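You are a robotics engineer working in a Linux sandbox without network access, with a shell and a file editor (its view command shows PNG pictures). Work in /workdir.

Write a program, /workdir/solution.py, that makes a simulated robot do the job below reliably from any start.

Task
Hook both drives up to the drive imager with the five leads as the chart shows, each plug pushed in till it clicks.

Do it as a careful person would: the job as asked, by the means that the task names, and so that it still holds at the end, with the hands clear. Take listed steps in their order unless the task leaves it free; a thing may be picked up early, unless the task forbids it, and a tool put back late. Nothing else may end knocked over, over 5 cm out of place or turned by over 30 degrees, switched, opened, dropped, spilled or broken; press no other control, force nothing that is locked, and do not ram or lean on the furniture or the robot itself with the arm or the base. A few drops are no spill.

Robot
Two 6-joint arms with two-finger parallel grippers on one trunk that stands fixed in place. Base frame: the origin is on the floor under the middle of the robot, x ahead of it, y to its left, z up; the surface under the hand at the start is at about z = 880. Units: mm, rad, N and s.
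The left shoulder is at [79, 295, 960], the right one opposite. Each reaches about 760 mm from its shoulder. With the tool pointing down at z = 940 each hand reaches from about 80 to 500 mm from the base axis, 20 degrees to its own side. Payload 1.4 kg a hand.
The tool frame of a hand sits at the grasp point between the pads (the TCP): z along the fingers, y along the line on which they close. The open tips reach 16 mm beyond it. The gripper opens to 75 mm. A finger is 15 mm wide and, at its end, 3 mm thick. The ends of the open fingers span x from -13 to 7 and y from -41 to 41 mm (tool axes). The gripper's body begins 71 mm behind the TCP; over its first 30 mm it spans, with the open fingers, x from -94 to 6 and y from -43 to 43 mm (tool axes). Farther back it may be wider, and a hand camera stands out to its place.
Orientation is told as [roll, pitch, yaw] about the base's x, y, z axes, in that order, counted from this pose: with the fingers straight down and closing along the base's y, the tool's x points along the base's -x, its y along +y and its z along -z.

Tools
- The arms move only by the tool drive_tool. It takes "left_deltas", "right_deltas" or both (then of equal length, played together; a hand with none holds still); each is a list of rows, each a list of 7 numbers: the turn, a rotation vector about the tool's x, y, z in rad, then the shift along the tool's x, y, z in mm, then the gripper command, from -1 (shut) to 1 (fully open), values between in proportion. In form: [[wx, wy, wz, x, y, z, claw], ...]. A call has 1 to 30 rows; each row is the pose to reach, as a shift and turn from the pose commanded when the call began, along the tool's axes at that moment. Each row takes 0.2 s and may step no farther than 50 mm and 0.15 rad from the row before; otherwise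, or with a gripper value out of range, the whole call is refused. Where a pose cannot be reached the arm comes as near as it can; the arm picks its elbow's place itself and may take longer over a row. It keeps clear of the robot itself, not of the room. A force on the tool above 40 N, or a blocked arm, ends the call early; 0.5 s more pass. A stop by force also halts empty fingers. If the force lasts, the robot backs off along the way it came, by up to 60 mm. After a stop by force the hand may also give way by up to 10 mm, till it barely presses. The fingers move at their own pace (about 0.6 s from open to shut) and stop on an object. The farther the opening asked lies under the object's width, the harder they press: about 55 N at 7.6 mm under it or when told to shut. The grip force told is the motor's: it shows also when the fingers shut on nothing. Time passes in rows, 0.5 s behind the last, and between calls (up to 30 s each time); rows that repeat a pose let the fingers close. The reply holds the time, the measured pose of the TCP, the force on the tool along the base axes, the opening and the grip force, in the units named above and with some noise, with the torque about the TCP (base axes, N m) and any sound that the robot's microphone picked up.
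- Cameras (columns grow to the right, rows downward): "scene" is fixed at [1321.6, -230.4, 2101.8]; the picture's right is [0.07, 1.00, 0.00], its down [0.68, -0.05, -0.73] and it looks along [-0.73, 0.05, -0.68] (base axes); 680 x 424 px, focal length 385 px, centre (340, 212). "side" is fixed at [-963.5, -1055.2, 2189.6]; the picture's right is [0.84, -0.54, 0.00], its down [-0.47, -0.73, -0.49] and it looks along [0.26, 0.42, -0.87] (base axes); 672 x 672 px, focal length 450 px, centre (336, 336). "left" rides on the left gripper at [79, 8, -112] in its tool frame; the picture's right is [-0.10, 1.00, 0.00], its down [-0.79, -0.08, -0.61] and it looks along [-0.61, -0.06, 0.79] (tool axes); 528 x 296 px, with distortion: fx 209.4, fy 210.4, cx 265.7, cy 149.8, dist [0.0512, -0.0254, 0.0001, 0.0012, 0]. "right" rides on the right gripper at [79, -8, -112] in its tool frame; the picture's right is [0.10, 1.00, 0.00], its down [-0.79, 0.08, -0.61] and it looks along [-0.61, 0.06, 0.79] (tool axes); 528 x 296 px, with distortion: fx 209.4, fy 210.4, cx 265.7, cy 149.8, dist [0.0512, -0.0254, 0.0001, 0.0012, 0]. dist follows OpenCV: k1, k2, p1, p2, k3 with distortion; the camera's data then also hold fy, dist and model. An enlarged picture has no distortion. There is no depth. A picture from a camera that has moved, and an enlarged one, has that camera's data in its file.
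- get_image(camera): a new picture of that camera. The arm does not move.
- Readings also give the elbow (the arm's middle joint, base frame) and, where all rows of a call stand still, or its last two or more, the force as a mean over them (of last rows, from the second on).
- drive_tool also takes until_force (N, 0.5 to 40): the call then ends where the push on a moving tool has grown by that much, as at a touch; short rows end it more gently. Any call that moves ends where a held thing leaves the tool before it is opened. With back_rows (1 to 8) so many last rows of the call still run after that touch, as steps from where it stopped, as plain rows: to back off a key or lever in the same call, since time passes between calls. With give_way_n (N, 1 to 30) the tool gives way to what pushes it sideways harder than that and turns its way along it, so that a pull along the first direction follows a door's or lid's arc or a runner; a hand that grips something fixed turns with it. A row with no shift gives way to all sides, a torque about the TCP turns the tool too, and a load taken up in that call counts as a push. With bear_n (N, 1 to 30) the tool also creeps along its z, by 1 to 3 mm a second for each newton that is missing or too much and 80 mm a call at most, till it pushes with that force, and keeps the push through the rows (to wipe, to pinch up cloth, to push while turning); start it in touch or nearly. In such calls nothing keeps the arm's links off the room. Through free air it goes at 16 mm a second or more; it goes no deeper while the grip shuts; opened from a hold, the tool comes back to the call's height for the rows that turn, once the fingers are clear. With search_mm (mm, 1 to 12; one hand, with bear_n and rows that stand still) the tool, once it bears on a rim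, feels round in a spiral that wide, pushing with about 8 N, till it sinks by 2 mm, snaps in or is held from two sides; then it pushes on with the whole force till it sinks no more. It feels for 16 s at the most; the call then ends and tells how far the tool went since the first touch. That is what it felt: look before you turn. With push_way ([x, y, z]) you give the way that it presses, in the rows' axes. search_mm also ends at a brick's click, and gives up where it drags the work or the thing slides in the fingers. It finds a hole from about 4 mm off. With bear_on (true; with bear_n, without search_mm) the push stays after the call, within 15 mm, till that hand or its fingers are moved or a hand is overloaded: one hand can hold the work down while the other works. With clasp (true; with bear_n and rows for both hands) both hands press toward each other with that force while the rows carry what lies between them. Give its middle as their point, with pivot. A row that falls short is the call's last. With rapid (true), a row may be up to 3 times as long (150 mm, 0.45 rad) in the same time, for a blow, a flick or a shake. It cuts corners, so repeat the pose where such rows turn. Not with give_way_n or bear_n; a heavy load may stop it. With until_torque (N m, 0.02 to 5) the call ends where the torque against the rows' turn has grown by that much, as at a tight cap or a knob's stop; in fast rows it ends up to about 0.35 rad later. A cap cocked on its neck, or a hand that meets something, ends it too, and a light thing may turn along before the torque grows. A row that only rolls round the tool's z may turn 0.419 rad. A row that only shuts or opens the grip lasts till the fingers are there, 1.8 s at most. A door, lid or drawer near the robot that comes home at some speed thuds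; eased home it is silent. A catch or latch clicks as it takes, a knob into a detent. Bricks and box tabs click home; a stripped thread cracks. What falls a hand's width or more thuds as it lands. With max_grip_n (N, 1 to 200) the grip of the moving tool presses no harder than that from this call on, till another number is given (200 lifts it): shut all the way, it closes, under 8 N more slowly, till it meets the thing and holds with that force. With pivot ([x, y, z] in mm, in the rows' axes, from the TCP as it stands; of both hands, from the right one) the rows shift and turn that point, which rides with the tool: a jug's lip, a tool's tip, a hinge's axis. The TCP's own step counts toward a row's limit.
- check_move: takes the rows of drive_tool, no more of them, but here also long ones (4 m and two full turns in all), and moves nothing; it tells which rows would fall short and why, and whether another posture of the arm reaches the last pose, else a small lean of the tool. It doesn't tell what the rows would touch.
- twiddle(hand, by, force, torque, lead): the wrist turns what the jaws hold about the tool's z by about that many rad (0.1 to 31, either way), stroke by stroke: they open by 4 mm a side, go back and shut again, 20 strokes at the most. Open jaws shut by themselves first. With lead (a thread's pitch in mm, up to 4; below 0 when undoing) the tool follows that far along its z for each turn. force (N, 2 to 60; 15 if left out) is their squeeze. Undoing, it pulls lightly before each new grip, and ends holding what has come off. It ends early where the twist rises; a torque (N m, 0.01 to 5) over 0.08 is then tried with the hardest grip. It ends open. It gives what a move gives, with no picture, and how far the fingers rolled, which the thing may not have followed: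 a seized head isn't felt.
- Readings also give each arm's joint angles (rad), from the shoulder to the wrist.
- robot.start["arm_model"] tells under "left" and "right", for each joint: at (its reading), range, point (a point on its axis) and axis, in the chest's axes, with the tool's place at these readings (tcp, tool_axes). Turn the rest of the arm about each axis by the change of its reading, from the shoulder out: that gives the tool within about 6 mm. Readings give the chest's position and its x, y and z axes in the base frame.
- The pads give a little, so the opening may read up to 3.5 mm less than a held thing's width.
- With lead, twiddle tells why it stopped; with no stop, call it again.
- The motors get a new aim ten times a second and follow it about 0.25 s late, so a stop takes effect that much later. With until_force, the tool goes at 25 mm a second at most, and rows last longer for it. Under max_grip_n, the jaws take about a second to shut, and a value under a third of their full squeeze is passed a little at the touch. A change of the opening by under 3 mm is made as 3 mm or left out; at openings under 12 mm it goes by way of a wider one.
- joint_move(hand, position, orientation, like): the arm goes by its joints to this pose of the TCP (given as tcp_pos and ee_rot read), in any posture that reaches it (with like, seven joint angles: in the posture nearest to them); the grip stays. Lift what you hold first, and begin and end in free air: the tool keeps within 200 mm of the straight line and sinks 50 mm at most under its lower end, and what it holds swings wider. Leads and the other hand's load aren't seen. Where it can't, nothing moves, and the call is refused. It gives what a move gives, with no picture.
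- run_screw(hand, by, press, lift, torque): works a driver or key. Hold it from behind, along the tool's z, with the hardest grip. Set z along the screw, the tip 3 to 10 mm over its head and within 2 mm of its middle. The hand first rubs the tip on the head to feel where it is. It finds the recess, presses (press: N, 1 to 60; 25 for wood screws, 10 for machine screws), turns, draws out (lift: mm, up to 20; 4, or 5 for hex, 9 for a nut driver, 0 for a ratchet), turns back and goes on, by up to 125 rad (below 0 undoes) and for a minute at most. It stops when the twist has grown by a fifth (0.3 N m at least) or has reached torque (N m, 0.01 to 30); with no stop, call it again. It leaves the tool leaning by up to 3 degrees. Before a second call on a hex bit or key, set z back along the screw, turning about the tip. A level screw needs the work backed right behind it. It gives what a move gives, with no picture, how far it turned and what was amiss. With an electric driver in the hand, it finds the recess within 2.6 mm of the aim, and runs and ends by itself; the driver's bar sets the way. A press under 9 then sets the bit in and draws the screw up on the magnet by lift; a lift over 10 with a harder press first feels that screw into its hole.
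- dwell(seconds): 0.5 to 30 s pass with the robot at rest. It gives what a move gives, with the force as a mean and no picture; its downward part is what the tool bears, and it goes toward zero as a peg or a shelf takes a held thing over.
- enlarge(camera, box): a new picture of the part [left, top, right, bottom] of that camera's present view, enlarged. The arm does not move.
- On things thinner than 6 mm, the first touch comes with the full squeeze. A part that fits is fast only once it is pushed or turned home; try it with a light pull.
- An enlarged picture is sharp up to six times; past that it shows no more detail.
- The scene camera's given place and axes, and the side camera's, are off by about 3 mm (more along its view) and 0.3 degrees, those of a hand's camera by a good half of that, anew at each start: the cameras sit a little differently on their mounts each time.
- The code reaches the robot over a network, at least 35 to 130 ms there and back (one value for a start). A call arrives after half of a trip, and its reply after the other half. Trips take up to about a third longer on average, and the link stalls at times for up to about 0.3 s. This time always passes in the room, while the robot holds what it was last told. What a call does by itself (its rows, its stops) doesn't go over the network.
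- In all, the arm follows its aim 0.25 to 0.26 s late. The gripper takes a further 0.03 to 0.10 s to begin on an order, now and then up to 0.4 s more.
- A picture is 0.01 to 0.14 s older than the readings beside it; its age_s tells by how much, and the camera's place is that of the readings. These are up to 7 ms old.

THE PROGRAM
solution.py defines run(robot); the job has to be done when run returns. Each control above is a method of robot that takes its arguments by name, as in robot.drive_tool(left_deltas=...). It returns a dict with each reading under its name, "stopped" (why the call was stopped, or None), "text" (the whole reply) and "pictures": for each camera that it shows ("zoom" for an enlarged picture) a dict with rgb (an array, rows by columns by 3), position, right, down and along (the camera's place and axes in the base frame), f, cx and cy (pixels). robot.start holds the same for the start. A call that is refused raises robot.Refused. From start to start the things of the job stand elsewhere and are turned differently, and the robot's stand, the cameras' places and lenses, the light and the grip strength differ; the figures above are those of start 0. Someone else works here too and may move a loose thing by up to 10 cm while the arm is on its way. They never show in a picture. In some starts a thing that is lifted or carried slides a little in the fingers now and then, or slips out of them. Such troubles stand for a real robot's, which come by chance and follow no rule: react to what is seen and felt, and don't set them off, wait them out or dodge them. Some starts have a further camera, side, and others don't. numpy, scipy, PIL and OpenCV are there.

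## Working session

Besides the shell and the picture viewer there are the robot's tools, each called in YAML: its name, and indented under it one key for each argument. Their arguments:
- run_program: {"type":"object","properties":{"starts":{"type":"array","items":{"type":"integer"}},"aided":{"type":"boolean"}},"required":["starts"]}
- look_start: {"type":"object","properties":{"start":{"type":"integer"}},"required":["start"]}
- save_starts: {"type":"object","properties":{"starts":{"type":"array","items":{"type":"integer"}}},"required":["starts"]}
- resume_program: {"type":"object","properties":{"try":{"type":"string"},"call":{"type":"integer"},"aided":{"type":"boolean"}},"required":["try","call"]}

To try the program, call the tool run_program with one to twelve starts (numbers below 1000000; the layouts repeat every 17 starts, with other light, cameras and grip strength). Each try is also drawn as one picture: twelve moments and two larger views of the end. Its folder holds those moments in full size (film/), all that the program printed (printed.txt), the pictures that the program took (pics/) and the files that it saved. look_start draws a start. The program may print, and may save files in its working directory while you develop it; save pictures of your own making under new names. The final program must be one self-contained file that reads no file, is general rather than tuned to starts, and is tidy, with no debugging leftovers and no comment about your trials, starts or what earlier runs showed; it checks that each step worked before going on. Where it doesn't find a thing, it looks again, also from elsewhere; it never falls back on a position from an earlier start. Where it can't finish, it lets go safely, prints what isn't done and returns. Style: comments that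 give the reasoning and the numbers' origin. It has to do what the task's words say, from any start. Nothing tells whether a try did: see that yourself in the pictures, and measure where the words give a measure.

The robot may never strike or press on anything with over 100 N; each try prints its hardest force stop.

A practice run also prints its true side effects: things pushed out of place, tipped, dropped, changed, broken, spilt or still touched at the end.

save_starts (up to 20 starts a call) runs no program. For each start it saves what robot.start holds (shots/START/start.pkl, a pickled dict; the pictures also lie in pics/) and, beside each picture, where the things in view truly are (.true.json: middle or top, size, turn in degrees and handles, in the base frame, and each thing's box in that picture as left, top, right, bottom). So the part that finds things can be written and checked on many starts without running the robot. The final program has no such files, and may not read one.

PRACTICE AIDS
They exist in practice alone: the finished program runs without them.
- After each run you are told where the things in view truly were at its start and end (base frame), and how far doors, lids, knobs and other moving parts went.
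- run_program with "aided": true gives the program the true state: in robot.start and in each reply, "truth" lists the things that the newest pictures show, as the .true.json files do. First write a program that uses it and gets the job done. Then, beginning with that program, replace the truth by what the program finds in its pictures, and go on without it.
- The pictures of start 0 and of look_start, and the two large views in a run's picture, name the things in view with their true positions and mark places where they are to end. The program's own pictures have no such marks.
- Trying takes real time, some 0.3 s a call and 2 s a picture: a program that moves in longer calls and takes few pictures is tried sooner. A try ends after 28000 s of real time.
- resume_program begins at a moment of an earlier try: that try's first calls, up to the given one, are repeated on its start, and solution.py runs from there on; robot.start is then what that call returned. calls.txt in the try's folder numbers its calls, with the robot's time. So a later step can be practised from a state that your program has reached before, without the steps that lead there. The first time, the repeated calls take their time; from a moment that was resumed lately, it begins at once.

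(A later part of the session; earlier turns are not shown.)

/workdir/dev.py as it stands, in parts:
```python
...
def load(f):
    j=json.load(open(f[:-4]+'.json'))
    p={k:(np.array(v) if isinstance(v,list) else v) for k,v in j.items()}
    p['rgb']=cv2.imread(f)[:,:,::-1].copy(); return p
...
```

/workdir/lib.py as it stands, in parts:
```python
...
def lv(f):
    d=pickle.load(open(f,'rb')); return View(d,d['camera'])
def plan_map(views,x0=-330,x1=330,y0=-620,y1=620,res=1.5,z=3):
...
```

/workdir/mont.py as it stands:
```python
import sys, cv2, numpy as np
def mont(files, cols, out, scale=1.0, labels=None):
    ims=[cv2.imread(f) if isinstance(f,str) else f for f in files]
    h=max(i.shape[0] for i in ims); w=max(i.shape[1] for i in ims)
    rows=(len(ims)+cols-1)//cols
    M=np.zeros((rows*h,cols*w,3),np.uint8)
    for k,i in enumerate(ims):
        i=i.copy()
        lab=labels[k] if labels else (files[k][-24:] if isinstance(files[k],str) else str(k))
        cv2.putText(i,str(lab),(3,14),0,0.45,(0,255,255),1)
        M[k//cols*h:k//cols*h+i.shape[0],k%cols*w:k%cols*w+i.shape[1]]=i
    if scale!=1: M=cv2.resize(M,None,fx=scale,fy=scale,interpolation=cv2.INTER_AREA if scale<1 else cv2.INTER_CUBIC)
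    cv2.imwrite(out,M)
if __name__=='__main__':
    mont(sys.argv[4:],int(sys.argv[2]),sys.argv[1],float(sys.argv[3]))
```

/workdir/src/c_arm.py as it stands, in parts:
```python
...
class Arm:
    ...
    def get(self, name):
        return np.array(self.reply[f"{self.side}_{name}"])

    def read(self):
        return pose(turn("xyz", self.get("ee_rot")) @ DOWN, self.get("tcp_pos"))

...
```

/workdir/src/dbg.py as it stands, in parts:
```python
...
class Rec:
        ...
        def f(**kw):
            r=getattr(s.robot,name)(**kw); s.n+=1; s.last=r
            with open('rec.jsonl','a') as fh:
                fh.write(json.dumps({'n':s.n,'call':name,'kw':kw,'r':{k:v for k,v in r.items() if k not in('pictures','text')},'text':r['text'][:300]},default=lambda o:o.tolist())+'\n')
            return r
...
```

```bash
cd /workdir && cat src/b2_plug.py src/c_arm.py src/dbg.py lib.py
```

```text
# ---------------------------------------------------------------- the plugs

# A plug's frame lies in the middle of its body, x toward its tip, z across its flat faces.
KIND = {"yellow": "power", "red": "data", "blue": "data", "green": "serial"}
WIDTH = {"power": 24.0, "data": 15.0, "serial": 12.0}
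TIP = {"power": (19.2, 3.5), "data": (10.5, 3.2), "serial": (7.5, 6.0)}
HALF_BODY, THICKNESS, TIP_LENGTH, BOOT_LENGTH, CHAMFER = 14.0, 11.0, 7.0, 8.0, 1.5
BOOT_RADII, CORD_RADIUS = (4.0, 3.0), 2.0
BENCH_HUE = np.array([-0.21, 0.11])      # ln(red / green) and ln(blue / green) of the bench's mat
# The way from the mat's hue to each lead's, and how far along it a pixel is half in.
HUE = {"blue": ((-0.2, 0.98), 0.16), "green": ((-0.6, -0.8), 0.36),
       "red": ((0.99, 0.1), 0.62), "yellow": ((0.1, -0.99), 0.62)}


def colour_maps(rgb):
    """For each lead's colour, and for black, how surely each pixel has it (0 to 1)."""
    hue = np.log((rgb[..., ::2] + 6) / (rgb[..., 1:2] + 6)) - BENCH_HUE
    mat = np.linalg.norm(hue, axis=2) < 0.12
    if mat.mean() > 0.05:
        hue -= np.median(hue[mat], axis=0)
    a, b = hue[..., 0], hue[..., 1]
    sector = {"blue": b > 0.6 * a, "green": (a < 0) & (b < 0.2 * a),
              "red": b > -0.7 * a, "yellow": (a > 0) & (b < -0.9 * a)}
    maps = {colour: np.clip(hue @ np.array(way, np.float32) / half - 0.5, 0, 1) * sector[colour]
            for colour, (way, half) in HUE.items()}
    level = np.median(rgb[mat].max(1)) if mat.mean() > 0.05 else 130.0
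    maps["black"] = np.clip(np.log(level / (rgb.max(2) + 1)) - 0.3, 0, 1)
    return maps


def plug_parts(kind):
    """The corners of three convex solids: boot, body and tip."""
    signs = np.array([(x, y, z) for x in (-1, 1) for y in (-1, 1) for z in (-1, 1)])
    half = np.array([HALF_BODY, WIDTH[kind] / 2, THICKNESS / 2])
    body = np.vstack([signs * (half - CHAMFER * (1 - e)) for e in np.eye(3)])
    tip = signs * np.r_[TIP_LENGTH, TIP[kind]] / 2 + [HALF_BODY + TIP_LENGTH / 2, 0, 0]
    boot = np.array([(x, r * np.cos(a), r * np.sin(a)) for a in np.arange(10) * np.pi / 5
                     for x, r in zip((-HALF_BODY, -HALF_BODY - BOOT_LENGTH), BOOT_RADII)])
    return boot, body, tip


PARTS = {kind: plug_parts(kind) for kind in WIDTH}
# How unsure a guess is of a plug that lies flat, and of one on its side (rad and mm).
ON_BENCH = [np.diag(np.array(s) ** 2) for s in ([0.1, 0.06, 0.3, 5, 5, 1.5], [0.1, 0.3, 0.06, 5, 1.5, 5])]


def plug_outline(view, plug, kind):
    """Points on the plug's visible outlines (its own frame), their pixels, the inward normals
    there, and which of them belong to the coloured body."""
    to_camera = inv(view.camera) @ plug
    eye = inv(to_camera)[:3, 3]
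    order = (0, 1, 2) if eye[0] < -HALF_BODY else (2, 1, 0) if eye[0] > HALF_BODY else (1, 0, 2)
    mm = view.f / max(to_camera[2, 3], 1)
    found, nearer = [], []
    for k in order:
        corners = PARTS[kind][k]
        uv = view.pixels(apply(to_camera, corners))
        ring = cv2.convexHull(uv.astype(np.float32), returnPoints=False).ravel()
        side = uv[np.roll(ring, -1)] - uv[ring]
        length = np.linalg.norm(side, axis=1) + 1e-9
        inward = side[:, ::-1] * [-1, 1] / length[:, None]
        ends = np.cumsum(length)
        run = np.arange(0.5 * mm, ends[-1], mm)
        i = np.searchsorted(ends, run)
        share = ((ends[i] - run) / length[i])[:, None]
        points = corners[ring][i] * share + corners[np.roll(ring, -1)][i] * (1 - share)
        pixels = view.pixels(apply(to_camera, points))
        keep = points[:, 0] > -HALF_BODY - BOOT_LENGTH + 0.5       # the cord leaves there
        for start, normal in nearer:
            keep &= ((pixels[:, None] - start) * normal).sum(2).min(1) < -0.5 * mm
        nearer.append((uv[ring], inward))
        found.append(np.c_[points, pixels, inward[i], np.full(len(i), k == 1)][keep])
    points, pixels, inward, coloured = np.split(np.vstack(found), [3, 5, 7], axis=1)
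    return points, pixels, inward, coloured[:, 0] > 0


def fit_plug(view, colour, plug, spread, reach_mm=3.0):
    """Refine a plug's pose on its outlines. spread is the covariance of the guess's error (a twist
    in its own frame). Gives the pose and the share of the outline that was found."""
    stiffness, error = np.linalg.inv(spread), np.zeros(6)
    mm = view.f / max(apply(inv(view.camera), plug[:3, 3])[2], 1)
    noise = max(0.5, 0.15 * mm)
    for reach in np.maximum(mm * np.geomspace(reach_mm, 0.6, 6), 2.0):
        now = plug @ twist(error)
        points, uv, inward, coloured = plug_outline(view, now, KIND[colour])
        # The maps tell which edge is the plug's, the picture itself tells exactly where it is.
        gate = np.where(coloured[:, None], *(rises(view.maps[c], uv, inward, reach, 2) for c in (colour, "black")))
        contrast = np.linalg.norm(rises(view.soft, uv, inward, reach), axis=2)
        offset, rise = nearest_peaks(np.clip(2 * gate - 0.2, 0, 1) * np.sqrt(contrast))
        usable = view.inside(uv) & (rise > 0.8)
        to_camera = inv(view.camera) @ now
        grad = normal_flow(view, apply(to_camera, points), inward)[:, 3:] @ to_camera[:3, :3]
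        J, change = np.c_[np.cross(points, grad), grad], np.zeros(6)
        for scale in np.array([2.0, 1.4, 1.0, 1.0]) * max(reach / 4, noise):
            miss = offset - J @ change
            weight = usable / (1 + (miss / scale) ** 2) ** 2 / scale**2 / 3
            change = np.linalg.solve(J.T @ (J * weight[:, None]) + stiffness,
                                     J.T @ (weight * offset) - stiffness @ error)
        error = untwist(twist(error) @ twist(change))
    return plug @ twist(error), np.mean(usable & (np.abs(miss) < 2.2 * noise))


def lying(x, y, yaw, kind, on_side=False):
    """The pose of a plug that rests on the bench."""
    return pose(turn("ZX", [yaw, on_side * np.pi / 2]), (x, y, (WIDTH[kind] if on_side else THICKNESS) / 2))


def cord_leaves(view, colour, plug):
    """How much more of the lead's colour lies behind the boot than ahead of the tip (-1 to 1)."""
    def most(x):
        across = [[(x * (HALF_BODY + 8 + d), y, -1) for y in np.linspace(-d, d, 7) / 2] for d in (3, 5, 8, 11)]
        return sample(view.maps[colour], view.project(apply(plug, across))).max(1).mean()
    return most(-1) - most(1)


def plug_at(view, colour, near, slack=11):
    """The plug of this colour that lies within slack (mm) of a point: its pose and how well it fits."""
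    kind, mm = KIND[colour], view.f / apply(inv(view.camera), near)[2]
    maps = [cv2.GaussianBlur(view.maps[c], (0, 0), 0.8 * mm) for c in (colour, "black")]
    shifts = np.stack(np.meshgrid(*[np.arange(-slack, slack + 0.1, 1.6)] * 2), -1).reshape(-1, 2) * mm
    guesses = []
    for yaw in np.arange(24) * np.pi / 12:
        plug = lying(*near[:2], yaw, kind)
        _, uv, inward, coloured = plug_outline(view, plug, kind)
        inner, outer = (np.where(coloured[:, None], *(sample(m, (uv + d * mm * inward)[:, None] + shifts) for m in maps))
                        for d in (1.5, -1.5))
        score = (inner - outer).mean(0)
        middle = view.on_level(view.project(plug[:3, 3]) + shifts[score.argmax()], plug[2, 3])
        if np.isfinite(middle).all():
            guesses.append((score.max() + 0.2 * cord_leaves(view, colour, lying(*middle[:2], yaw, kind)), yaw, middle))
    best = (None, 0.0)
    if guesses:
        _, yaw, middle = max(guesses, key=lambda guess: guess[0])
        for on_side in (False, True):
            plug, share = fit_plug(view, colour, lying(*middle[:2], yaw, kind, on_side), ON_BENCH[on_side], 4)
            if share - 0.08 * on_side > best[1]:
                best = plug, share
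    return best


def find_plugs(view, colour):
    """All plugs of this colour that lie on the bench in this view: their poses and fits."""
    uv = np.stack(np.meshgrid(*[np.arange(n) + 0.5 for n in view.size]), -1)
    places = view.on_level(uv, THICKNESS / 2)
    depth = np.nan_to_num((places - view.camera[:3, 3]) @ view.camera[:3, 2])
    # Only a plug's body holds a disc of 4.2 mm radius: the cords are 4 mm thick.
    room = ndimage.distance_transform_edt(view.maps[colour] > 0.5) * depth / view.f
    room[(depth > view.f * 2.0) | (room > 18)] = 0
    found = []
    for _ in range(6):
        v, u = np.unravel_index(room.argmax(), room.shape)
        if room[v, u] < 4.2:
            break
        near = np.linalg.norm(places - places[v, u], axis=2) < 14
        plug, share = plug_at(view, colour, places[near & (room > 0.8 * room[v, u])].mean(0))
        room[near] = 0
        if share > 0.5 and all(np.linalg.norm((plug - other)[:3, 3]) > 8 for other, _ in found):
            found.append((plug, share))
            room[np.linalg.norm(places - plug[:3, 3], axis=2) < 16] = 0
    return found

# ---------------------------------------------------------------- one arm

# The finger's pad in the tool's x and z, from its outline in the hand camera's picture.
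PAD = np.array([(7, 15), (-5, 15), (-15, 2), (-25, -15), (-36, -35), (-94, -62), (10, -62)], float)
LENS = {"f": 209.4, "centre": np.array([265.7, 149.8]), "size": np.array([528, 296])}
BENCH_Z = 740.0
FIRST_SPREAD = np.array([0.04, 0.02, 0.02, 0.05, 0.05, 0.05, 20, 20, 10, 1.5, 1.5, 1.5])


class Arm:
    """Moves one hand in the bench frame and learns, from pictures of the devices, how its
    readings differ from where it truly is."""

    def __init__(self, robot, side):
        self.robot, self.side, self.sign = robot, side, 1 if side == "left" else -1
        self.reply = robot.start
        self.told = self.read()
        self.opening = self.reply[side + "_width"]
        self.mount = inv(self.read()) @ camera_pose(robot.start["pictures"][side])
        # Errors of the six joint readings (rad), the bench origin in the base frame and the
        # camera's error on its mount (mm), with their covariance.
        self.errors = np.zeros(12)
        self.spread = np.diag(FIRST_SPREAD**2)

    def get(self, name):
        return np.array(self.reply[f"{self.side}_{name}"])

    def read(self):
        return pose(turn("xyz", self.get("ee_rot")) @ DOWN, self.get("tcp_pos"))

    def true_from(self, read, errors=None):
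        errors = self.errors if errors is None else errors
        return shift(*-errors[6:9]) @ forward(self.sign, inverse(self.sign, read)[0] + errors[:6])

    def joints_for(self, tool):
        q, stretch = inverse(self.sign, shift(*self.errors[6:9]) @ tool)
        return q - self.errors[:6], stretch

    def read_for(self, tool):
        return forward(self.sign, self.joints_for(tool)[0])

    def tool(self):
        return self.true_from(self.read())

    def camera_on_tool(self, errors=None):
        return shift(*(self.errors if errors is None else errors)[9:]) @ self.mount

    def play(self, path, opening=None):
        """Send one row for each of these poses (as the readings tell them). False if stopped."""
        opening = self.opening if opening is None else opening
        for first in range(0, len(path), 30):
            part = path[first:first + 30]
            rows = [[*map(float, untwist(inv(self.told) @ T)), float(opening / 37.5 - 1)] for T in part]
            self.reply = self.robot.drive_tool(**{self.side + "_deltas": rows})
            self.told, self.opening = part[-1], opening
            if self.reply["stopped"]:
                log("STOP", self.reply["stopped"])  #dbg
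                self.told = self.read()
                return False
        return True

    def drive(self, *reads, opening=None, hold=1, speed=1.0):
        """Pass through these poses in straight lines, the wrist's joints turning evenly."""
        path, last = [], self.told
        for goal in reads:
            q0, q1 = inverse(self.sign, last)[0], inverse(self.sign, goal)[0]

            def between(share):
                return pose(forward(self.sign, q0 + (q1 - q0) * share)[:3, :3],
                            (last + (goal - last) * share)[:3, 3])

            pace = max(np.linalg.norm(untwist(inv(between(s)) @ between(s + 0.1))[:3]) for s in (0, 0.45, 0.9))
            count = int(np.ceil(max(10 * pace / 0.12, np.linalg.norm((goal - last)[:3, 3]) / 40, 1e-3) / speed))
            path += [between((k + 1) / count) for k in range(count)]
            last = goal
        return self.play(path + [last] * hold, opening)

    def move(self, *tools, **options):
        return self.drive(*map(self.read_for, tools), **options)

    def folded(self, bearing=0.0):
        """Drawn in and raised: the whole hand is then more than 350 mm above the bench."""
        return tool_pose(arm_root(self.sign) + [190 * np.cos(bearing), 190 * np.sin(bearing), 160], bearing, 0.6)

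    def park(self):
        """Fold the arm where it is, and only then swing it to the front, clear of what stands by."""
        x, y, _ = self.told[:3, 3] - arm_root(self.sign)
        self.drive(self.folded(np.arctan2(y, x)), self.folded(), opening=75, hold=0)

    def hidden_by_fingers(self, view):
        mask = np.zeros(view.size[::-1], np.uint8)
        to_camera = inv(self.camera_on_tool())
        for side in (1, -1):
            inner = self.get("width") / 2 - 1.5
            points = [(x + dx, side * y, z + dz) for x, z in PAD for dx, dz in ((2, 2), (-2, 2))
                      for y in (inner, inner + 6.5 + 0.36 * (15 - z))]
            uv = view.pixels(apply(to_camera, points))
            cv2.fillConvexPoly(mask, cv2.convexHull(np.clip(uv, -9999, 9999).astype(np.int32)), 1)
        return mask.astype(np.float32)

    def look(self, at=None, width=None):
        """A picture of the whole view, or of a patch this wide (mm) round a point."""
        box = np.r_[0, 0, LENS["size"]]
        if at is not None:
            point = apply(inv(self.tool() @ self.camera_on_tool()), at)
            half = LENS["size"] / 2 * np.clip(width * LENS["f"] / point[2] / LENS["size"][0], 1 / 6, 1)
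            middle = np.clip(LENS["centre"] + LENS["f"] * point[:2] / point[2], half, LENS["size"] - half)
            box = np.r_[middle - half, middle + half]
        picture = self.robot.enlarge(camera=self.side, box=[int(round(b)) for b in box])["pictures"]["zoom"]
        read = camera_pose(picture) @ inv(self.mount)
        view = View(picture, self.true_from(read) @ self.camera_on_tool())
        view.read = read
        return view

    def calibrate(self, view, hidden=None):
        """Pin the view to the devices and learn from it. Tells whether they were recognised."""
        def camera(errors):
            return self.true_from(view.read, errors) @ self.camera_on_tool(errors)

        view.camera = camera(self.errors)
        J = np.array([untwist(inv(view.camera) @ camera(self.errors + d)) / 1e-4 for d in np.eye(12) * 1e-4]).T
        # Play and sag in the joints leave about this much that fixed errors don't explain.
        play = np.diag(np.r_[0.004, 0.004, 0.004, 0.8, 0.8, 0.8] ** 2)
        spread = J @ self.spread @ J.T + play
        fingers = self.hidden_by_fingers(view)
        fit = fit_devices(view, spread, fingers if hidden is None else np.maximum(fingers, hidden))
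        if fit is None or fit[2] < 0.55:
            log("calibrate failed", fit and fit[2])  #dbg
            return False
        error = untwist(inv(view.camera) @ fit[0])
        gain = self.spread @ J.T @ np.linalg.inv(spread)
        left = np.linalg.inv(np.linalg.inv(spread) + fit[1])
        log("  cal", self.side, np.round(fit[2], 2), np.round(np.degrees(error[:3]), 2), np.round(error[3:], 1))  #dbg
        self.errors = self.errors + gain @ error
        self.spread = self.spread - gain @ (spread - left) @ gain.T
        view.camera = fit[0]
        return True

    def find_devices(self):
        """Look for the devices from above, from further places if need be."""
        for x, y, yaw in ((380, 170, -0.2), (380, 20, -0.3), (300, 170, -0.2), (430, 280, 0.0), (430, 100, -0.5)):
            self.errors = np.r_[np.zeros(8), BENCH_Z, np.zeros(3)]
            self.spread = np.diag(FIRST_SPREAD**2)
            self.drive(tool_pose((x, self.sign * y, BENCH_Z + 250), self.sign * yaw, 0.1))
            view = self.look()
            x, y, yaw, score = labels_in(view)
            log("labels", self.side, x, y, yaw, score)  #dbg
            # A turn of the devices on the bench is the same as an error of the arm's first joint.
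            root = arm_root(self.sign) * [1, 1, 0]
            self.errors[0] = self.sign * yaw
            self.errors[6:9] = root + turn("z", -yaw) @ ([x, y, BENCH_Z] - root)
            if score > 0.25 and self.calibrate(self.look((20, 0, 40), 520)):
                return True
        return False

import json, pickle, builtins
np.set_printoptions(suppress=True, linewidth=200, precision=2)
def log(*a):
    with open('log.txt','a') as f: builtins.print(*a,file=f)
class Rec:
    def __init__(s,robot): s.robot=robot; s.start=robot.start; s.Refused=robot.Refused; s.n=0
    def __getattr__(s,name):
        def f(**kw):
            r=getattr(s.robot,name)(**kw); s.n+=1; s.last=r
            with open('rec.jsonl','a') as fh:
                fh.write(json.dumps({'n':s.n,'call':name,'kw':kw,'r':{k:v for k,v in r.items() if k not in('pictures','text')},'text':r['text'][:300]},default=lambda o:o.tolist())+'\n')
            return r
        return f
def state(A,tag=''):
    T=A.tool(); e=Rotation.from_matrix(T[:3,:3]@DOWN).as_euler('ZYX',degrees=True)
    q=inverse(A.sign,A.read())[0]; qt=inverse(A.sign,A.told)[0]
    extra={k:v for k,v in A.reply.items() if not k.startswith(('left','right','chest','pictures','text','clock','stopped','truth','arm_model'))}
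    log(A.robot.n,tag,A.side,T[:3,3].round(1),e.round(1),'cmd-read',(A.told-A.read())[:3,3].round(1),'dq',np.round((qt-q)*1000).astype(int),'F',A.get('wrist_force'),'M',A.get('ft_torque'),'w',A.get('width'),A.get('finger_force'),A.reply['stopped'] or '',extra or '')
def outside(robot,X,r,cams=('scene',)):
    for cam in cams:
        p=robot.start['pictures'][cam] if cam in robot.start['pictures'] else robot.get_image(camera=cam)['pictures'][cam]
        d=np.array(X,float)-p['position']; u,v=p['cx']+p['f']*(d@p['right'])/(d@p['along']), p['cy']+p['f']*(d@p['down'])/(d@p['along'])
        h=r*p['f']/np.linalg.norm(d); H,W=p['rgb'].shape[:2]
        robot.enlarge(camera=cam,box=[int(max(0,u-h)),int(max(0,v-h*H/W)),int(min(W,u+h)),int(min(H,v+h*H/W))])
def pstr(T):
    return f"{T[:3,3].round(1)} ypr {Rotation.from_matrix(T[:3,:3]).as_euler('ZYX',degrees=True).round(1)}"
def overlay(view,plugs,name=None,k=2,devices=False):
    im=cv2.resize(view.rgb[:,:,::-1].astype(np.uint8),None,fx=k,fy=k,interpolation=cv2.INTER_CUBIC)
    for colour,T,*rest in plugs:
        _,uv,_,c=plug_outline(view,T,KIND[colour])
        for p,cc in zip(uv,c): cv2.circle(im,tuple(np.clip((p*k-0.5)*8,-9e4,9e4).round().astype(int).tolist()),7,(255,255,255) if cc else (255,0,255),-1,cv2.LINE_AA,3)
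        if rest: cv2.putText(im,'%.2f'%rest[0],tuple(np.clip(view.project(T[:3,3])*k,-9e3,9e3).astype(int).tolist()),0,0.4,(255,255,0),1)
    if devices:
        for p in device_edges_in(view,view.camera,np.zeros(view.size[::-1],np.float32))[1]: cv2.circle(im,tuple(((p*k-0.5)*8).round().astype(int).tolist()),6,(0,255,0),-1,cv2.LINE_AA,3)
    if name: cv2.imwrite(name,im)
    return im
def keep(view,name):
    with open(name+'.pkl','wb') as f: pickle.dump({'rgb':view.rgb.astype(np.uint8),'f':view.f,'cx':view.centre[0],'cy':view.centre[1],'camera':view.camera},f)
import glob
exec(''.join(open(f).read() for f in ('src/a_geom.py','src/b_view.py','src/b2_plug.py','src/c_arm.py','src/dbg.py')))
from mont import mont
def log(*a): print(*a)
def lv(f):
    d=pickle.load(open(f,'rb')); return View(d,d['camera'])
def plan_map(views,x0=-330,x1=330,y0=-620,y1=620,res=1.5,z=3):
    x,y=np.meshgrid(np.arange(x1,x0,-res),np.arange(y1,y0,-res),indexing='ij'); X=np.dstack([x,y,np.full(x.shape,z)])
    out=np.zeros(x.shape+(3,),np.float32); best=np.full(x.shape,-1e9)
    for v in views:
        P=apply(inv(v.camera),X); uv=v.pixels(P); ok=v.inside(uv,1)&(P[...,2]>20)
        ray=X-v.camera[:3,3]; q=-np.linalg.norm(ray,axis=2)/v.f*200-1000*(P[...,1]/P[...,2]>0.05); q[~ok]=-1e9
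        m=q>best; out[m]=sample(v.rgb,uv)[m]; best[m]=q[m]
    im=out[:,:,::-1].astype(np.uint8).copy()
    for xx in range(-300,301,100): cv2.line(im,(0,int((x1-xx)/res)),(12,int((x1-xx)/res)),(0,255,255)); cv2.putText(im,str(xx),(14,int((x1-xx)/res)+4),0,0.35,(0,255,255))
    for yy in range(-600,601,100): cv2.line(im,(int((y1-yy)/res),im.shape[0]-8),(int((y1-yy)/res),im.shape[0]),(0,255,255)); cv2.putText(im,str(yy),(int((y1-yy)/res)-10,im.shape[0]-10),0,0.35,(0,255,255))
    return im
```

```bash
cd /workdir && cat x1.py x2.py dev.py mont.py; ls runs | tail -30; ls shots/0 shots/0/pics; cat shots/0/pics/*scene*.true.json | head -80
```

```text
def run(robot):
    robot=Rec(robot)
    arms=[Arm(robot,'left'),Arm(robot,'right')]
    for A in arms: A.park()
    for A in arms:
        ok=A.find_devices(); log(A.side,ok,A.errors)
        s=A.sign
        for k,(p,yaw,t) in enumerate((((-130,s*100,230),0,0.0),((-60,s*230,220),s*0.1,0.1),((-40,s*100,90),0,0.5))):
            G=tool_pose(p,yaw,t)
            if k==1 and s<0: G[1,3]=max(G[1,3],-280-A.errors[7])
            while A.joints_for(G)[1]>500: G[0,3]-=10
            A.move(G); v=A.look(); A.calibrate(v); keep(v,f'{A.side}{k}')
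        log(A.side,A.errors,'rig in base',pstr(A.read()@inv(A.tool())))
        A.park()
KP=np.array([80,80,80,10,10,10.])*1000
def joints(A): return inverse(A.sign,A.read())[0]
def see(A,colour,held,sock,tag):
    tool=A.tool(); v=A.look((-10,sock,38),190)
    cam0=v.camera.copy()
    pl,sh=fit_plug(v,colour,tool@held,np.diag([.02,.05,.02,1,.5,1])**2,2)
    incam=inv(cam0)@pl; held=A.camera_on_tool()@incam
    m=np.zeros(v.size[::-1],np.uint8); cv2.fillConvexPoly(m,cv2.convexHull(v.project(apply(pl,np.vstack(PARTS[KIND[colour]]))).astype(np.int32)),1)
    ok=A.calibrate(v,cv2.dilate(m,np.ones((7,7))).astype(np.float32))
    pl=v.camera@incam; held=A.camera_on_tool()@incam
    tip=pl@shift(x=21)
    log(tag,'seen tip',pstr(shift(0,-sock,-37.5)@tip),round(sh,2),'held',held[:3,3].round(1))
    A.local=v.camera@inv(A.true_from(v.read)@A.camera_on_tool())
    return held
def tipstate(A,held,sock,tag):
    t=shift(0,-sock,-37.5)@A.local@A.tool()@held@shift(x=21)
    dq=inverse(A.sign,A.told)[0]-joints(A)
    extra={k:v for k,v in A.reply.items() if not k.startswith(('left','right','chest','pictures','text','clock','stopped','truth','arm_model'))}
    log(A.robot.n,tag,pstr(t),'dq',(dq*1000).round().astype(int),'F',A.get('wrist_force'),A.get('width'),A.reply['stopped'] or '',extra or '')
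    return t
def run(robot):
    robot=Rec(robot)
    robot.start=dict(robot.start); robot.start['pictures']=robot.get_image(camera='left')['pictures']
    L=Arm(robot,'left',np.array([518.4,-77.2,740.4])); L.errors[:6]=[-0.02,0,0.01,0.06,0,-0.05]; L.opening=0
    L.spread*=0.1
    held=pose(turn('ZYX',np.radians([180,-28.4,180])),(2.8,0.1,13.1)); sock=43
    held=see(L,'blue',held,sock,'0'); held=see(L,'blue',held,sock,'1'); L.local=np.eye(4)
    def cmd(x,y,z,F=0):
        G=shift(x-21,sock+y,37.5+z); q=L.joints_for(G@inv(held))[0]; R=forward(1,q)
        ax=(R@inv(G@inv(held)))[:3,0]
        return forward(1,q+jacobian(1,q,apply(R@held,(21,0,0)))[3:].T@ax*F/KP)
    bias=np.zeros(2)
    for pulse,aims in ((0,[(0,4),(0,4),(0,2.5),(0,1.5),(0,1),(0,0),(0,-1),(0,-1.5),(0,-2.5),(1,0),(1.5,0),(2.5,0),(0,0)]),(17,[(0,3),(0,2.5),(0,2),(0,1.6),(0,1.2),(0,0.8),(0,0.4),(0,0)])):
      for aim in aims:
        y,z=aim+bias
        L.drive([cmd(-12,y,z)],hold=0)
        L.drive([cmd(x,y,z) for x in (-9,-6,-3,0,2)]+[cmd(2,y,z,F) for F in (1,2.5,4)],hold=1)
        t=apply(L.tool()@held,(21,0,0))-(0,sock,37.5); log('aim',aim,'bias',bias,'read',t.round(1))
        e=L.errors.copy(); S=L.spread.copy(); h=see(L,'blue',held,sock,'   '); seen=apply(L.local@L.tool()@h,(21,0,0))-(0,sock,37.5); L.errors=e; L.spread=S
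        if abs(aim[1])>1.4 or abs(aim[0])>1.4: bias-=0.6*(seen[1:]-aim)
        if pulse:
            L.drive([cmd(2,y,z,F) for F in (8,12,17,17,17,12,8,4)],hold=1,speed=1.2); log('  pulse',L.reply.get('heard'),L.reply['stopped'])
            see(L,'blue',held,sock,'   after'); L.errors=e; L.spread=S
            if 'heard' in L.reply: break
    L.drive([cmd(8,y,z)]); tipstate(L,held,sock,'relax')
    for F in (2,4,6,8,10):
        L.drive([cmd(8,y,z,-F)],speed=0.6); t=tipstate(L,held,sock,f'pull{F}')
        if t[0,3]<-3: break
import json, cv2, numpy as np, glob, pickle, os, sys
from mont import mont
def load(f):
    j=json.load(open(f[:-4]+'.json'))
    p={k:(np.array(v) if isinstance(v,list) else v) for k,v in j.items()}
    p['rgb']=cv2.imread(f)[:,:,::-1].copy(); return p
def projn(p,X):
    d=np.asarray(X,float)-p['position']; z=d@p['along']
    x,y=d@p['right']/z,d@p['down']/z
    if 'dist' in p:
        k1,k2,p1,p2,k3=p['dist']; r=x*x+y*y; s=1+k1*r+k2*r*r
        x,y=x*s+2*p1*x*y+p2*(r+2*x*x),y*s+p1*(r+2*y*y)+2*p2*x*y
    return np.stack([p['cx']+p['f']*x,p['cy']+p.get('fy',p['f'])*y],-1)
def rectify(p,o,ex,ey,nx,ny,res):
    u,v=np.meshgrid(np.arange(int(nx/res))*res,np.arange(int(ny/res))*res)
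    X=np.array(o,float)+u[...,None]*np.array(ex,float)+v[...,None]*np.array(ey,float)
    m=projn(p,X).astype(np.float32)
    return cv2.remap(p['rgb'],m[...,0]-0.5,m[...,1]-0.5,cv2.INTER_CUBIC)[:,:,::-1].copy()
def grid(im,res,step,x0=0,y0=0,sx=1,sy=1):
    im=im.copy(); ov=im.copy()
    for k in range(0,int(im.shape[1]*res),step):
        cv2.line(ov,(int(k/res),0),(int(k/res),im.shape[0]),(0,255,255),1); cv2.putText(im,str(x0+sx*k),(int(k/res)+2,im.shape[0]-4),0,0.35,(0,255,255),1)
    for k in range(0,int(im.shape[0]*res),step):
        cv2.line(ov,(0,int(k/res)),(im.shape[1],int(k/res)),(0,255,255),1); cv2.putText(im,str(y0+sy*k),(2,int(k/res)-2),0,0.35,(0,255,255),1)
    return cv2.addWeighted(im,0.75,ov,0.25,0)
import sys, cv2, numpy as np
def mont(files, cols, out, scale=1.0, labels=None):
    ims=[cv2.imread(f) if isinstance(f,str) else f for f in files]
    h=max(i.shape[0] for i in ims); w=max(i.shape[1] for i in ims)
    rows=(len(ims)+cols-1)//cols
    M=np.zeros((rows*h,cols*w,3),np.uint8)
    for k,i in enumerate(ims):
        i=i.copy()
        lab=labels[k] if labels else (files[k][-24:] if isinstance(files[k],str) else str(k))
        cv2.putText(i,str(lab),(3,14),0,0.45,(0,255,255),1)
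        M[k//cols*h:k//cols*h+i.shape[0],k%cols*w:k%cols*w+i.shape[1]]=i
    if scale!=1: M=cv2.resize(M,None,fx=scale,fy=scale,interpolation=cv2.INTER_AREA if scale<1 else cv2.INTER_CUBIC)
    cv2.imwrite(out,M)
if __name__=='__main__':
    mont(sys.argv[4:],int(sys.argv[2]),sys.argv[1],float(sys.argv[3]))
002_start2
003_start2
004_start0
004_start1
004_start2
004_start3
004_start5
004_start8
005_start2
006_start2
007_start2
008_start2
009_start2
010_start2
011_start2
012_start2
013_start0
013_start10
013_start3
013_start5
013_start8
013_start9
shots/0:
pics
start.pkl

shots/0/pics:
000_left.json
000_left.png
000_left.true.json
000_right.json
000_right.png
000_right.true.json
000_scene.json
000_scene.png
000_scene.true.json
000_side.json
000_side.png
000_side.true.json
{"time_s": 0.0, "things": [{"name": "red data lead", "centre": [343.0, -98.0, 743.0], "corners": [[418.0, -78.0, 745.0], [384.0, -33.0, 745.0], [288.0, -106.0, 742.0], [330.0, -149.0, 742.0]], "top_z": 745.0, "box": [341, 277, 369, 301]}, {"name": "red data plug", "centre": [401.0, -21.0, 745.0], "size": [15.0, 11.0, 44.0], "yaw": -54.0, "tilt": 90, "foot_top_z": [740.0, 751.0], "box": [369, 293, 378, 301]}, {"name": "red data plug", "centre": [434.0, -66.0, 745.0], "size": [15.0, 11.0, 44.0], "yaw": -54.0, "tilt": 90, "foot_top_z": [740.0, 751.0], "box": [359, 301, 368, 309]}, {"name": "yellow power lead", "centre": [353.0, 335.0, 743.0], "corners": [[426.0, 309.0, 745.0], [425.0, 365.0, 745.0], [300.0, 358.0, 742.0], [304.0, 312.0, 742.0]], "top_z": 745.0, "box": [443, 271, 466, 296]}, {"name": "yellow power plug", "centre": [445.0, 365.0, 745.0], "size": [24.0, 11.0, 44.0], "yaw": -89.0, "tilt": 90, "foot_top_z": [740.0, 751.0], "box": [463, 295, 471, 305]}, {"name": "yellow power plug", "centre": [446.0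, 309.0, 745.0], "size": [24.0, 11.0, 44.0], "yaw": -89.0, "tilt": 90, "foot_top_z": [740.0, 751.0], "box": [450, 296, 458, 302]}, {"name": "green serial lead", "centre": [287.0, 84.0, 743.0], "corners": [[363.0, 99.0, 745.0], [252.0, 125.0, 742.0], [235.0, 71.0, 742.0], [353.0, 43.0, 745.0]], "top_z": 745.0, "box": [384, 264, 403, 287]}, {"name": "green serial plug", "centre": [383.0, 95.0, 745.0], "size": [12.0, 11.0, 44.0], "yaw": -100.0, "tilt": 90, "foot_top_z": [740.0, 751.0]}, {"name": "green serial plug", "centre": [373.0, 40.0, 745.0], "size": [12.0, 11.0, 44.0], "yaw": -100.0, "tilt": 90, "foot_top_z": [740.0, 751.0]}, {"name": "yellow power lead", "centre": [618.0, -260.0, 743.0], "corners": [[695.0, -250.0, 745.0], [668.0, -201.0, 745.0], [561.0, -264.0, 742.0], [586.0, -303.0, 742.0]], "top_z": 745.0, "box": [305, 336, 334, 370]}, {"name": "yellow power plug", "centre": [686.0, -191.0, 745.0], "size": [24.0, 11.0, 44.0], "yaw": -61.0, "tilt": 90, "foot_top_z": [740.0, 751.0], "box": [333, 361, 343, 373]}, {"name": "yellow power plug", "centre": [713.0, -240.0, 745.0], "size": [24.0, 11.0, 44.0], "yaw": -61.0, "tilt": 90, "foot_top_z": [740.0, 751.0], "box": [320, 370, 330, 382]}, {"name": "blue data lead", "centre": [309.0, 179.0, 743.0], "corners": [[382.0, 153.0, 745.0], [381.0, 209.0, 745.0], [263.0, 204.0, 742.0], [260.0, 150.0, 742.0]], "top_z": 745.0, "box": [405, 266, 427, 290]}, {"name": "blue data plug", "centre": [401.0, 209.0, 745.0], "size": [15.0, 11.0, 44.0], "yaw": -89.0, "tilt": 90, "foot_top_z": [740.0, 751.0], "box": [425, 289, 430, 298]}, {"name": "blue data plug", "centre": [402.0, 153.0, 745.0], "size": [15.0, 11.0, 44.0], "yaw": -89.0, "tilt": 90, "foot_top_z": [740.0, 751.0], "box": [412, 290, 417, 299]}, {"name": "laser printer cord",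 "centre": [584.0, -566.0, 937.0], "corners": [[633.0, -516.0, 1002.0], [630.0, -503.0, 1000.0], [538.0, -625.0, 922.0], [540.0, -639.0, 920.0]], "top_z": 1002.0, "box": [207, 311, 239, 326]}]}
```

View /workdir/start0/pics/000_scene.png

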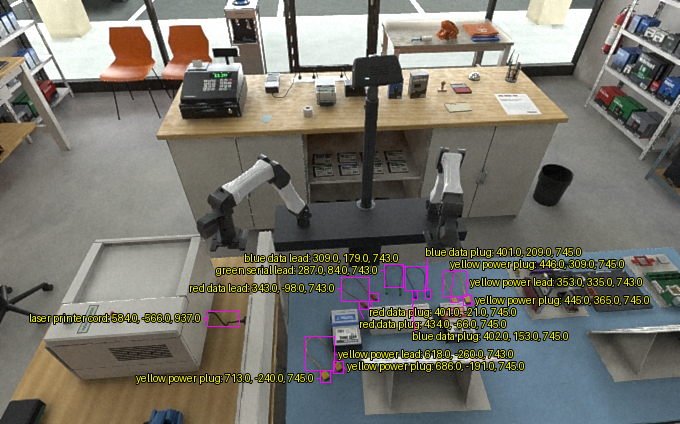

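```bash
cd /workdir && cat > t3.py <<'E'
exec(open('lib.py').read())
ims=[]
for s in (0,3,5,8,9,10):
    vs=[lv(f) for f in sorted(glob.glob(f'runs/013_start{s}/*.pkl')) if f[-5] in '01']
    ims.append(plan_map(vs,res=1.8))
mont(ims,2,'v/maps.png',labels=[0,3,5,8,9,10])
E
python3 t3.py; ls v | head -80
```

```text
a.png
a1.png
a2.png
b.png
c.png
maps.png
```

View /workdir/v/maps.png

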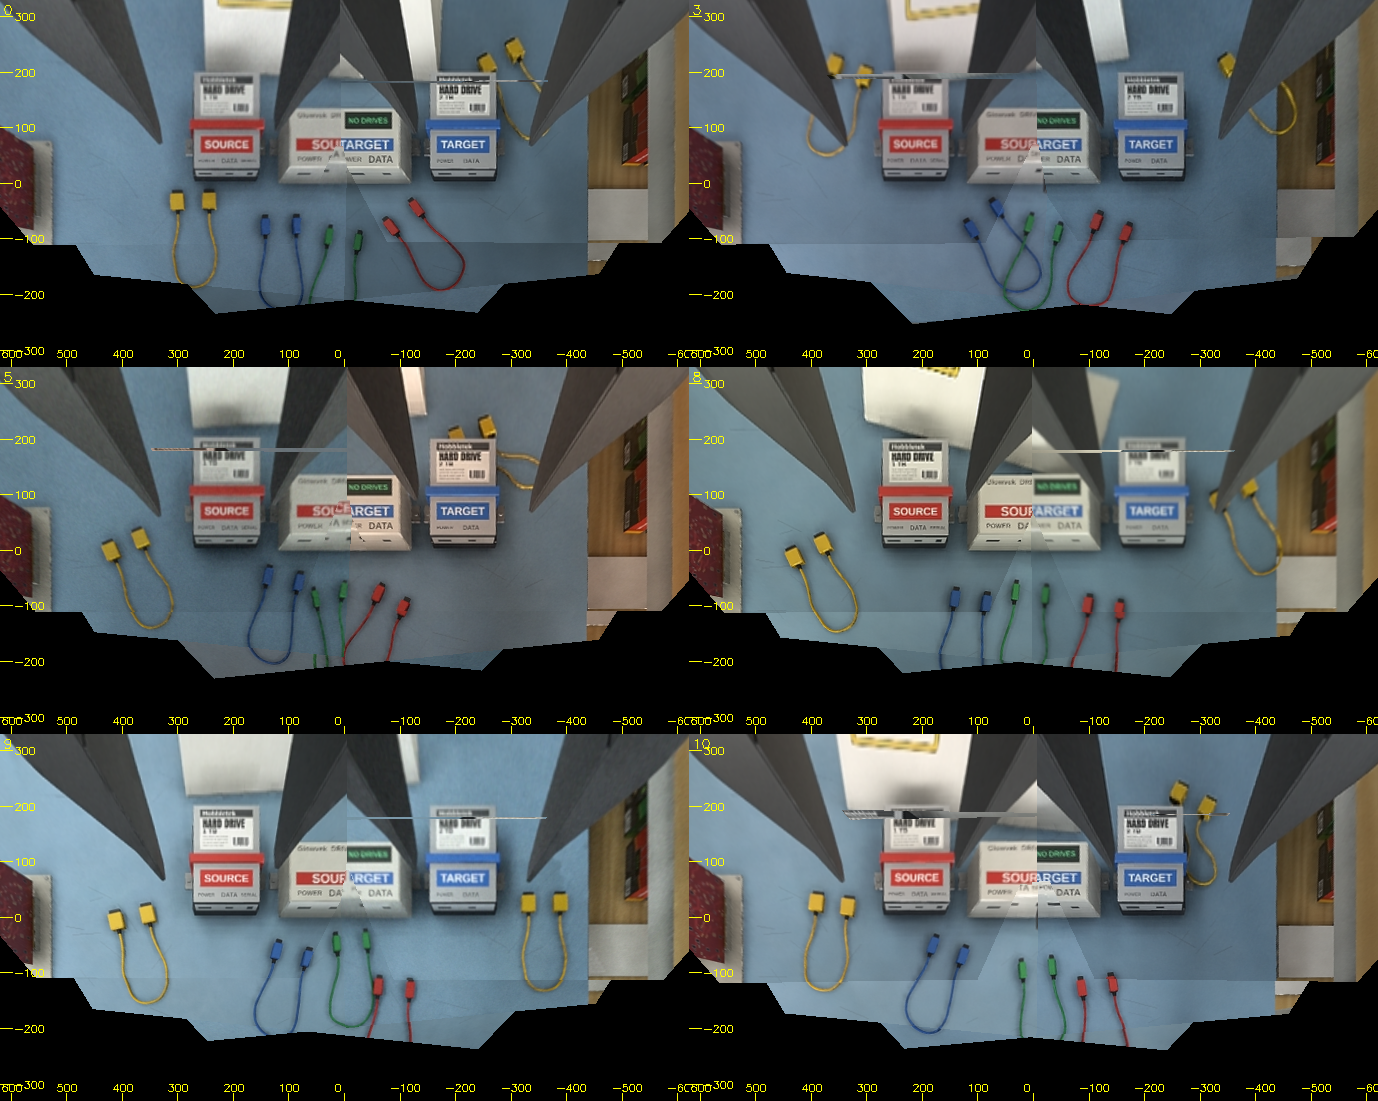

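```bash
cd /workdir && cat > t4.py <<'E'
import json,glob,numpy as np
for s in range(17):
    th={}
    best=None
    for f in glob.glob(f'shots/{s}/pics/*.true.json'):
        for t in json.load(open(f))['things']:
            th[(t['name'],tuple(t['centre']))]=t
    names=sorted(set(k[0] for k in th))
    if s==0: print(names)
    print(s,[ (k[0][:8],[int(c) for c in k[1][:2]],int(t.get('yaw',0))) for k,t in sorted(th.items()) if 'plug' in k[0] or 'imager' in k[0]])
E
python3 t4.py
```

```text
['blue data lead', 'blue data plug', 'green serial lead', 'green serial plug', 'laser printer cord', 'red data lead', 'red data plug', 'yellow power lead', 'yellow power plug']
0 [('blue dat', [401, 209], -89), ('blue dat', [402, 153], -89), ('green se', [373, 40], -100), ('green se', [383, 95], -100), ('red data', [401, -21], -54), ('red data', [434, -66], -54), ('yellow p', [445, 365], -89), ('yellow p', [446, 309], -89), ('yellow p', [686, -191], -61), ('yellow p', [713, -240], -61)]
1 [('blue dat', [377, 141], -92), ('blue dat', [379, 197], -92), ('green se', [379, 98], -88), ('green se', [380, 42], -88), ('red data', [359, -84], -110), ('red data', [379, -31], -110), ('yellow p', [415, 325], -127), ('yellow p', [449, 370], -127), ('yellow p', [555, -334], -91), ('yellow p', [556, -278], -91)]
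2 [('blue dat', [445, 94], -81), ('blue dat', [454, 39], -81), ('green se', [460, -44], -75), ('green se', [474, -99], -75), ('plug-in ', [370, 473], -90), ('red data', [471, -271], -116), ('red data', [495, -220], -116), ('yellow p', [601, 297], -74), ('yellow p', [616, 243], -74), ('yellow p', [650, -493], -94), ('yellow p', [654, -437], -94)]
3 [('blue dat', [447, 178], -60), ('blue dat', [484, 132], -57), ('green se', [438, 21], -105), ('green se', [455, 75], -106), ('red data', [439, -102], -111), ('red data', [460, -49], -111), ('yellow p', [716, 368], -110), ('yellow p', [735, 420], -110), ('yellow p', [736, -283], -55), ('yellow p', [768, -329], -55)]
4 [('blue dat', [366, 115], -103), ('blue dat', [378, 169], -103), ('green se', [368, 59], -64), ('green se', [393, 9], -64), ('red data', [406, -105], -66), ('red data', [428, -156], -66), ('yellow p', [434, -215], -74), ('yellow p', [449, -268], -74), ('yellow p', [506, 346], -112), ('yellow p', [527, 398], -112)]
5 [('blue dat', [421, 50], -101), ('blue dat', [432, 105], -101), ('green se', [392, 18], -42), ('green se', [404, -30], -15), ('plug-in ', [320, 523], -90), ('red data', [375, -141], -115), ('red data', [400, -95], -115), ('yellow p', [475, 380], -67), ('yellow p', [497, 329], -67), ('yellow p', [674, -238], -70), ('yellow p', [693, -291], -70)]
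6 [('blue dat', [412, -12], -113), ('blue dat', [433, 40], -113), ('green se', [407, -126], -112), ('green se', [428, -74], -112), ('plug-in ', [320, 473], -90), ('red data', [403, -203], -65), ('red data', [427, -254], -65), ('yellow p', [483, 327], -57), ('yellow p', [508, -470], -103), ('yellow p', [513, 280], -57), ('yellow p', [521, -416], -103)]
7 [('blue dat', [414, 94], -114), ('blue dat', [437, 146], -114), ('green se', [385, -9], -118), ('green se', [411, 41], -118), ('red data', [411, -115], -116), ('red data', [436, -64], -116), ('yellow p', [539, 399], -124), ('yellow p', [570, 445], -124), ('yellow p', [685, -330], -99), ('yellow p', [694, -275], -99)]
8 [('blue dat', [384, 103], -99), ('blue dat', [392, 158], -99), ('green se', [397, -6], -96), ('green se', [403, 49], -96), ('red data', [371, -139], -100), ('red data', [380, -84], -100), ('yellow p', [465, 442], -65), ('yellow p', [489, 391], -65), ('yellow p', [565, -318], -63), ('yellow p', [590, -367], -63)]
9 [('blue dat', [405, 85], -104), ('blue dat', [418, 139], -104), ('green se', [430, 31], -84), ('green se', [436, -24], -84), ('red data', [350, -101], -95), ('red data', [355, -46], -96), ('yellow p', [470, 421], -78), ('yellow p', [482, 367], -78), ('yellow p', [501, -313], -89), ('yellow p', [502, -369], -89)]
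10 [('blue dat', [459, 94], -110), ('blue dat', [478, 147], -110), ('green se', [433, -14], -84), ('green se', [438, -69], -84), ('red data', [401, -122], -82), ('red data', [409, -177], -82), ('yellow p', [545, 299], -98), ('yellow p', [552, 354], -98), ('yellow p', [721, -345], -118), ('yellow p', [747, -295], -118)]
11 [('blue dat', [358, 151], -58), ('blue dat', [387, 104], -60), ('green se', [385, -12], -123), ('green se', [416, 34], -124), ('plug-in ', [320, 573], -90), ('red data', [426, -62], -73), ('red data', [443, -116], -73), ('yellow p', [525, 402], -65), ('yellow p', [548, 351], -65), ('yellow p', [569, -298], -73), ('yellow p', [585, -351], -73)]
12 [('blue dat', [395, 170], -81), ('blue dat', [404, 114], -81), ('green se', [425, -12], -99), ('green se', [434, 43], -99), ('plug-in ', [320, 573], -90), ('red data', [393, -54], -65), ('red data', [417, -105], -65), ('yellow p', [439, -241], -70), ('yellow p', [458, -293], -70), ('yellow p', [647, 341], -119), ('yellow p', [674, 390], -119)]
13 [('blue dat', [430, 4], -91), ('blue dat', [431, 60], -90), ('green se', [383, -88], -100), ('green se', [393, -33], -99), ('plug-in ', [320, 523], -90), ('red data', [406, -209], -93), ('red data', [409, -153], -93), ('yellow p', [496, -357], -79), ('yellow p', [507, -412], -79), ('yellow p', [691, 187], -113), ('yellow p', [713, 238], -113)]
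14 [('blue dat', [439, 153], -88), ('blue dat', [441, 97], -88), ('green se', [438, -53], -92), ('green se', [440, 3], -92), ('red data', [394, -120], -87), ('red data', [396, -176], -87), ('yellow p', [575, -443], -92), ('yellow p', [577, -387], -92), ('yellow p', [621, 383], -81), ('yellow p', [630, 328], -81)]
15 [('blue dat', [477, 321], -79), ('blue dat', [487, 266], -79), ('green se', [440, 151], -79), ('green se', [451, 96], -79), ('red data', [378, 58], -92), ('red data', [384, 114], -93), ('yellow p', [527, -226], -83), ('yellow p', [533, -281], -83), ('yellow p', [707, 426], -92), ('yellow p', [708, 482], -92)]
16 [('blue dat', [327, 122], -90), ('blue dat', [329, 66], -91), ('green se', [431, 38], -95), ('green se', [435, 94], -95), ('red data', [343, -50], -94), ('red data', [346, 6], -94), ('yellow p', [436, 416], -103), ('yellow p', [449, 471], -104), ('yellow p', [457, -267], -59), ('yellow p', [486, -314], -59)]
```

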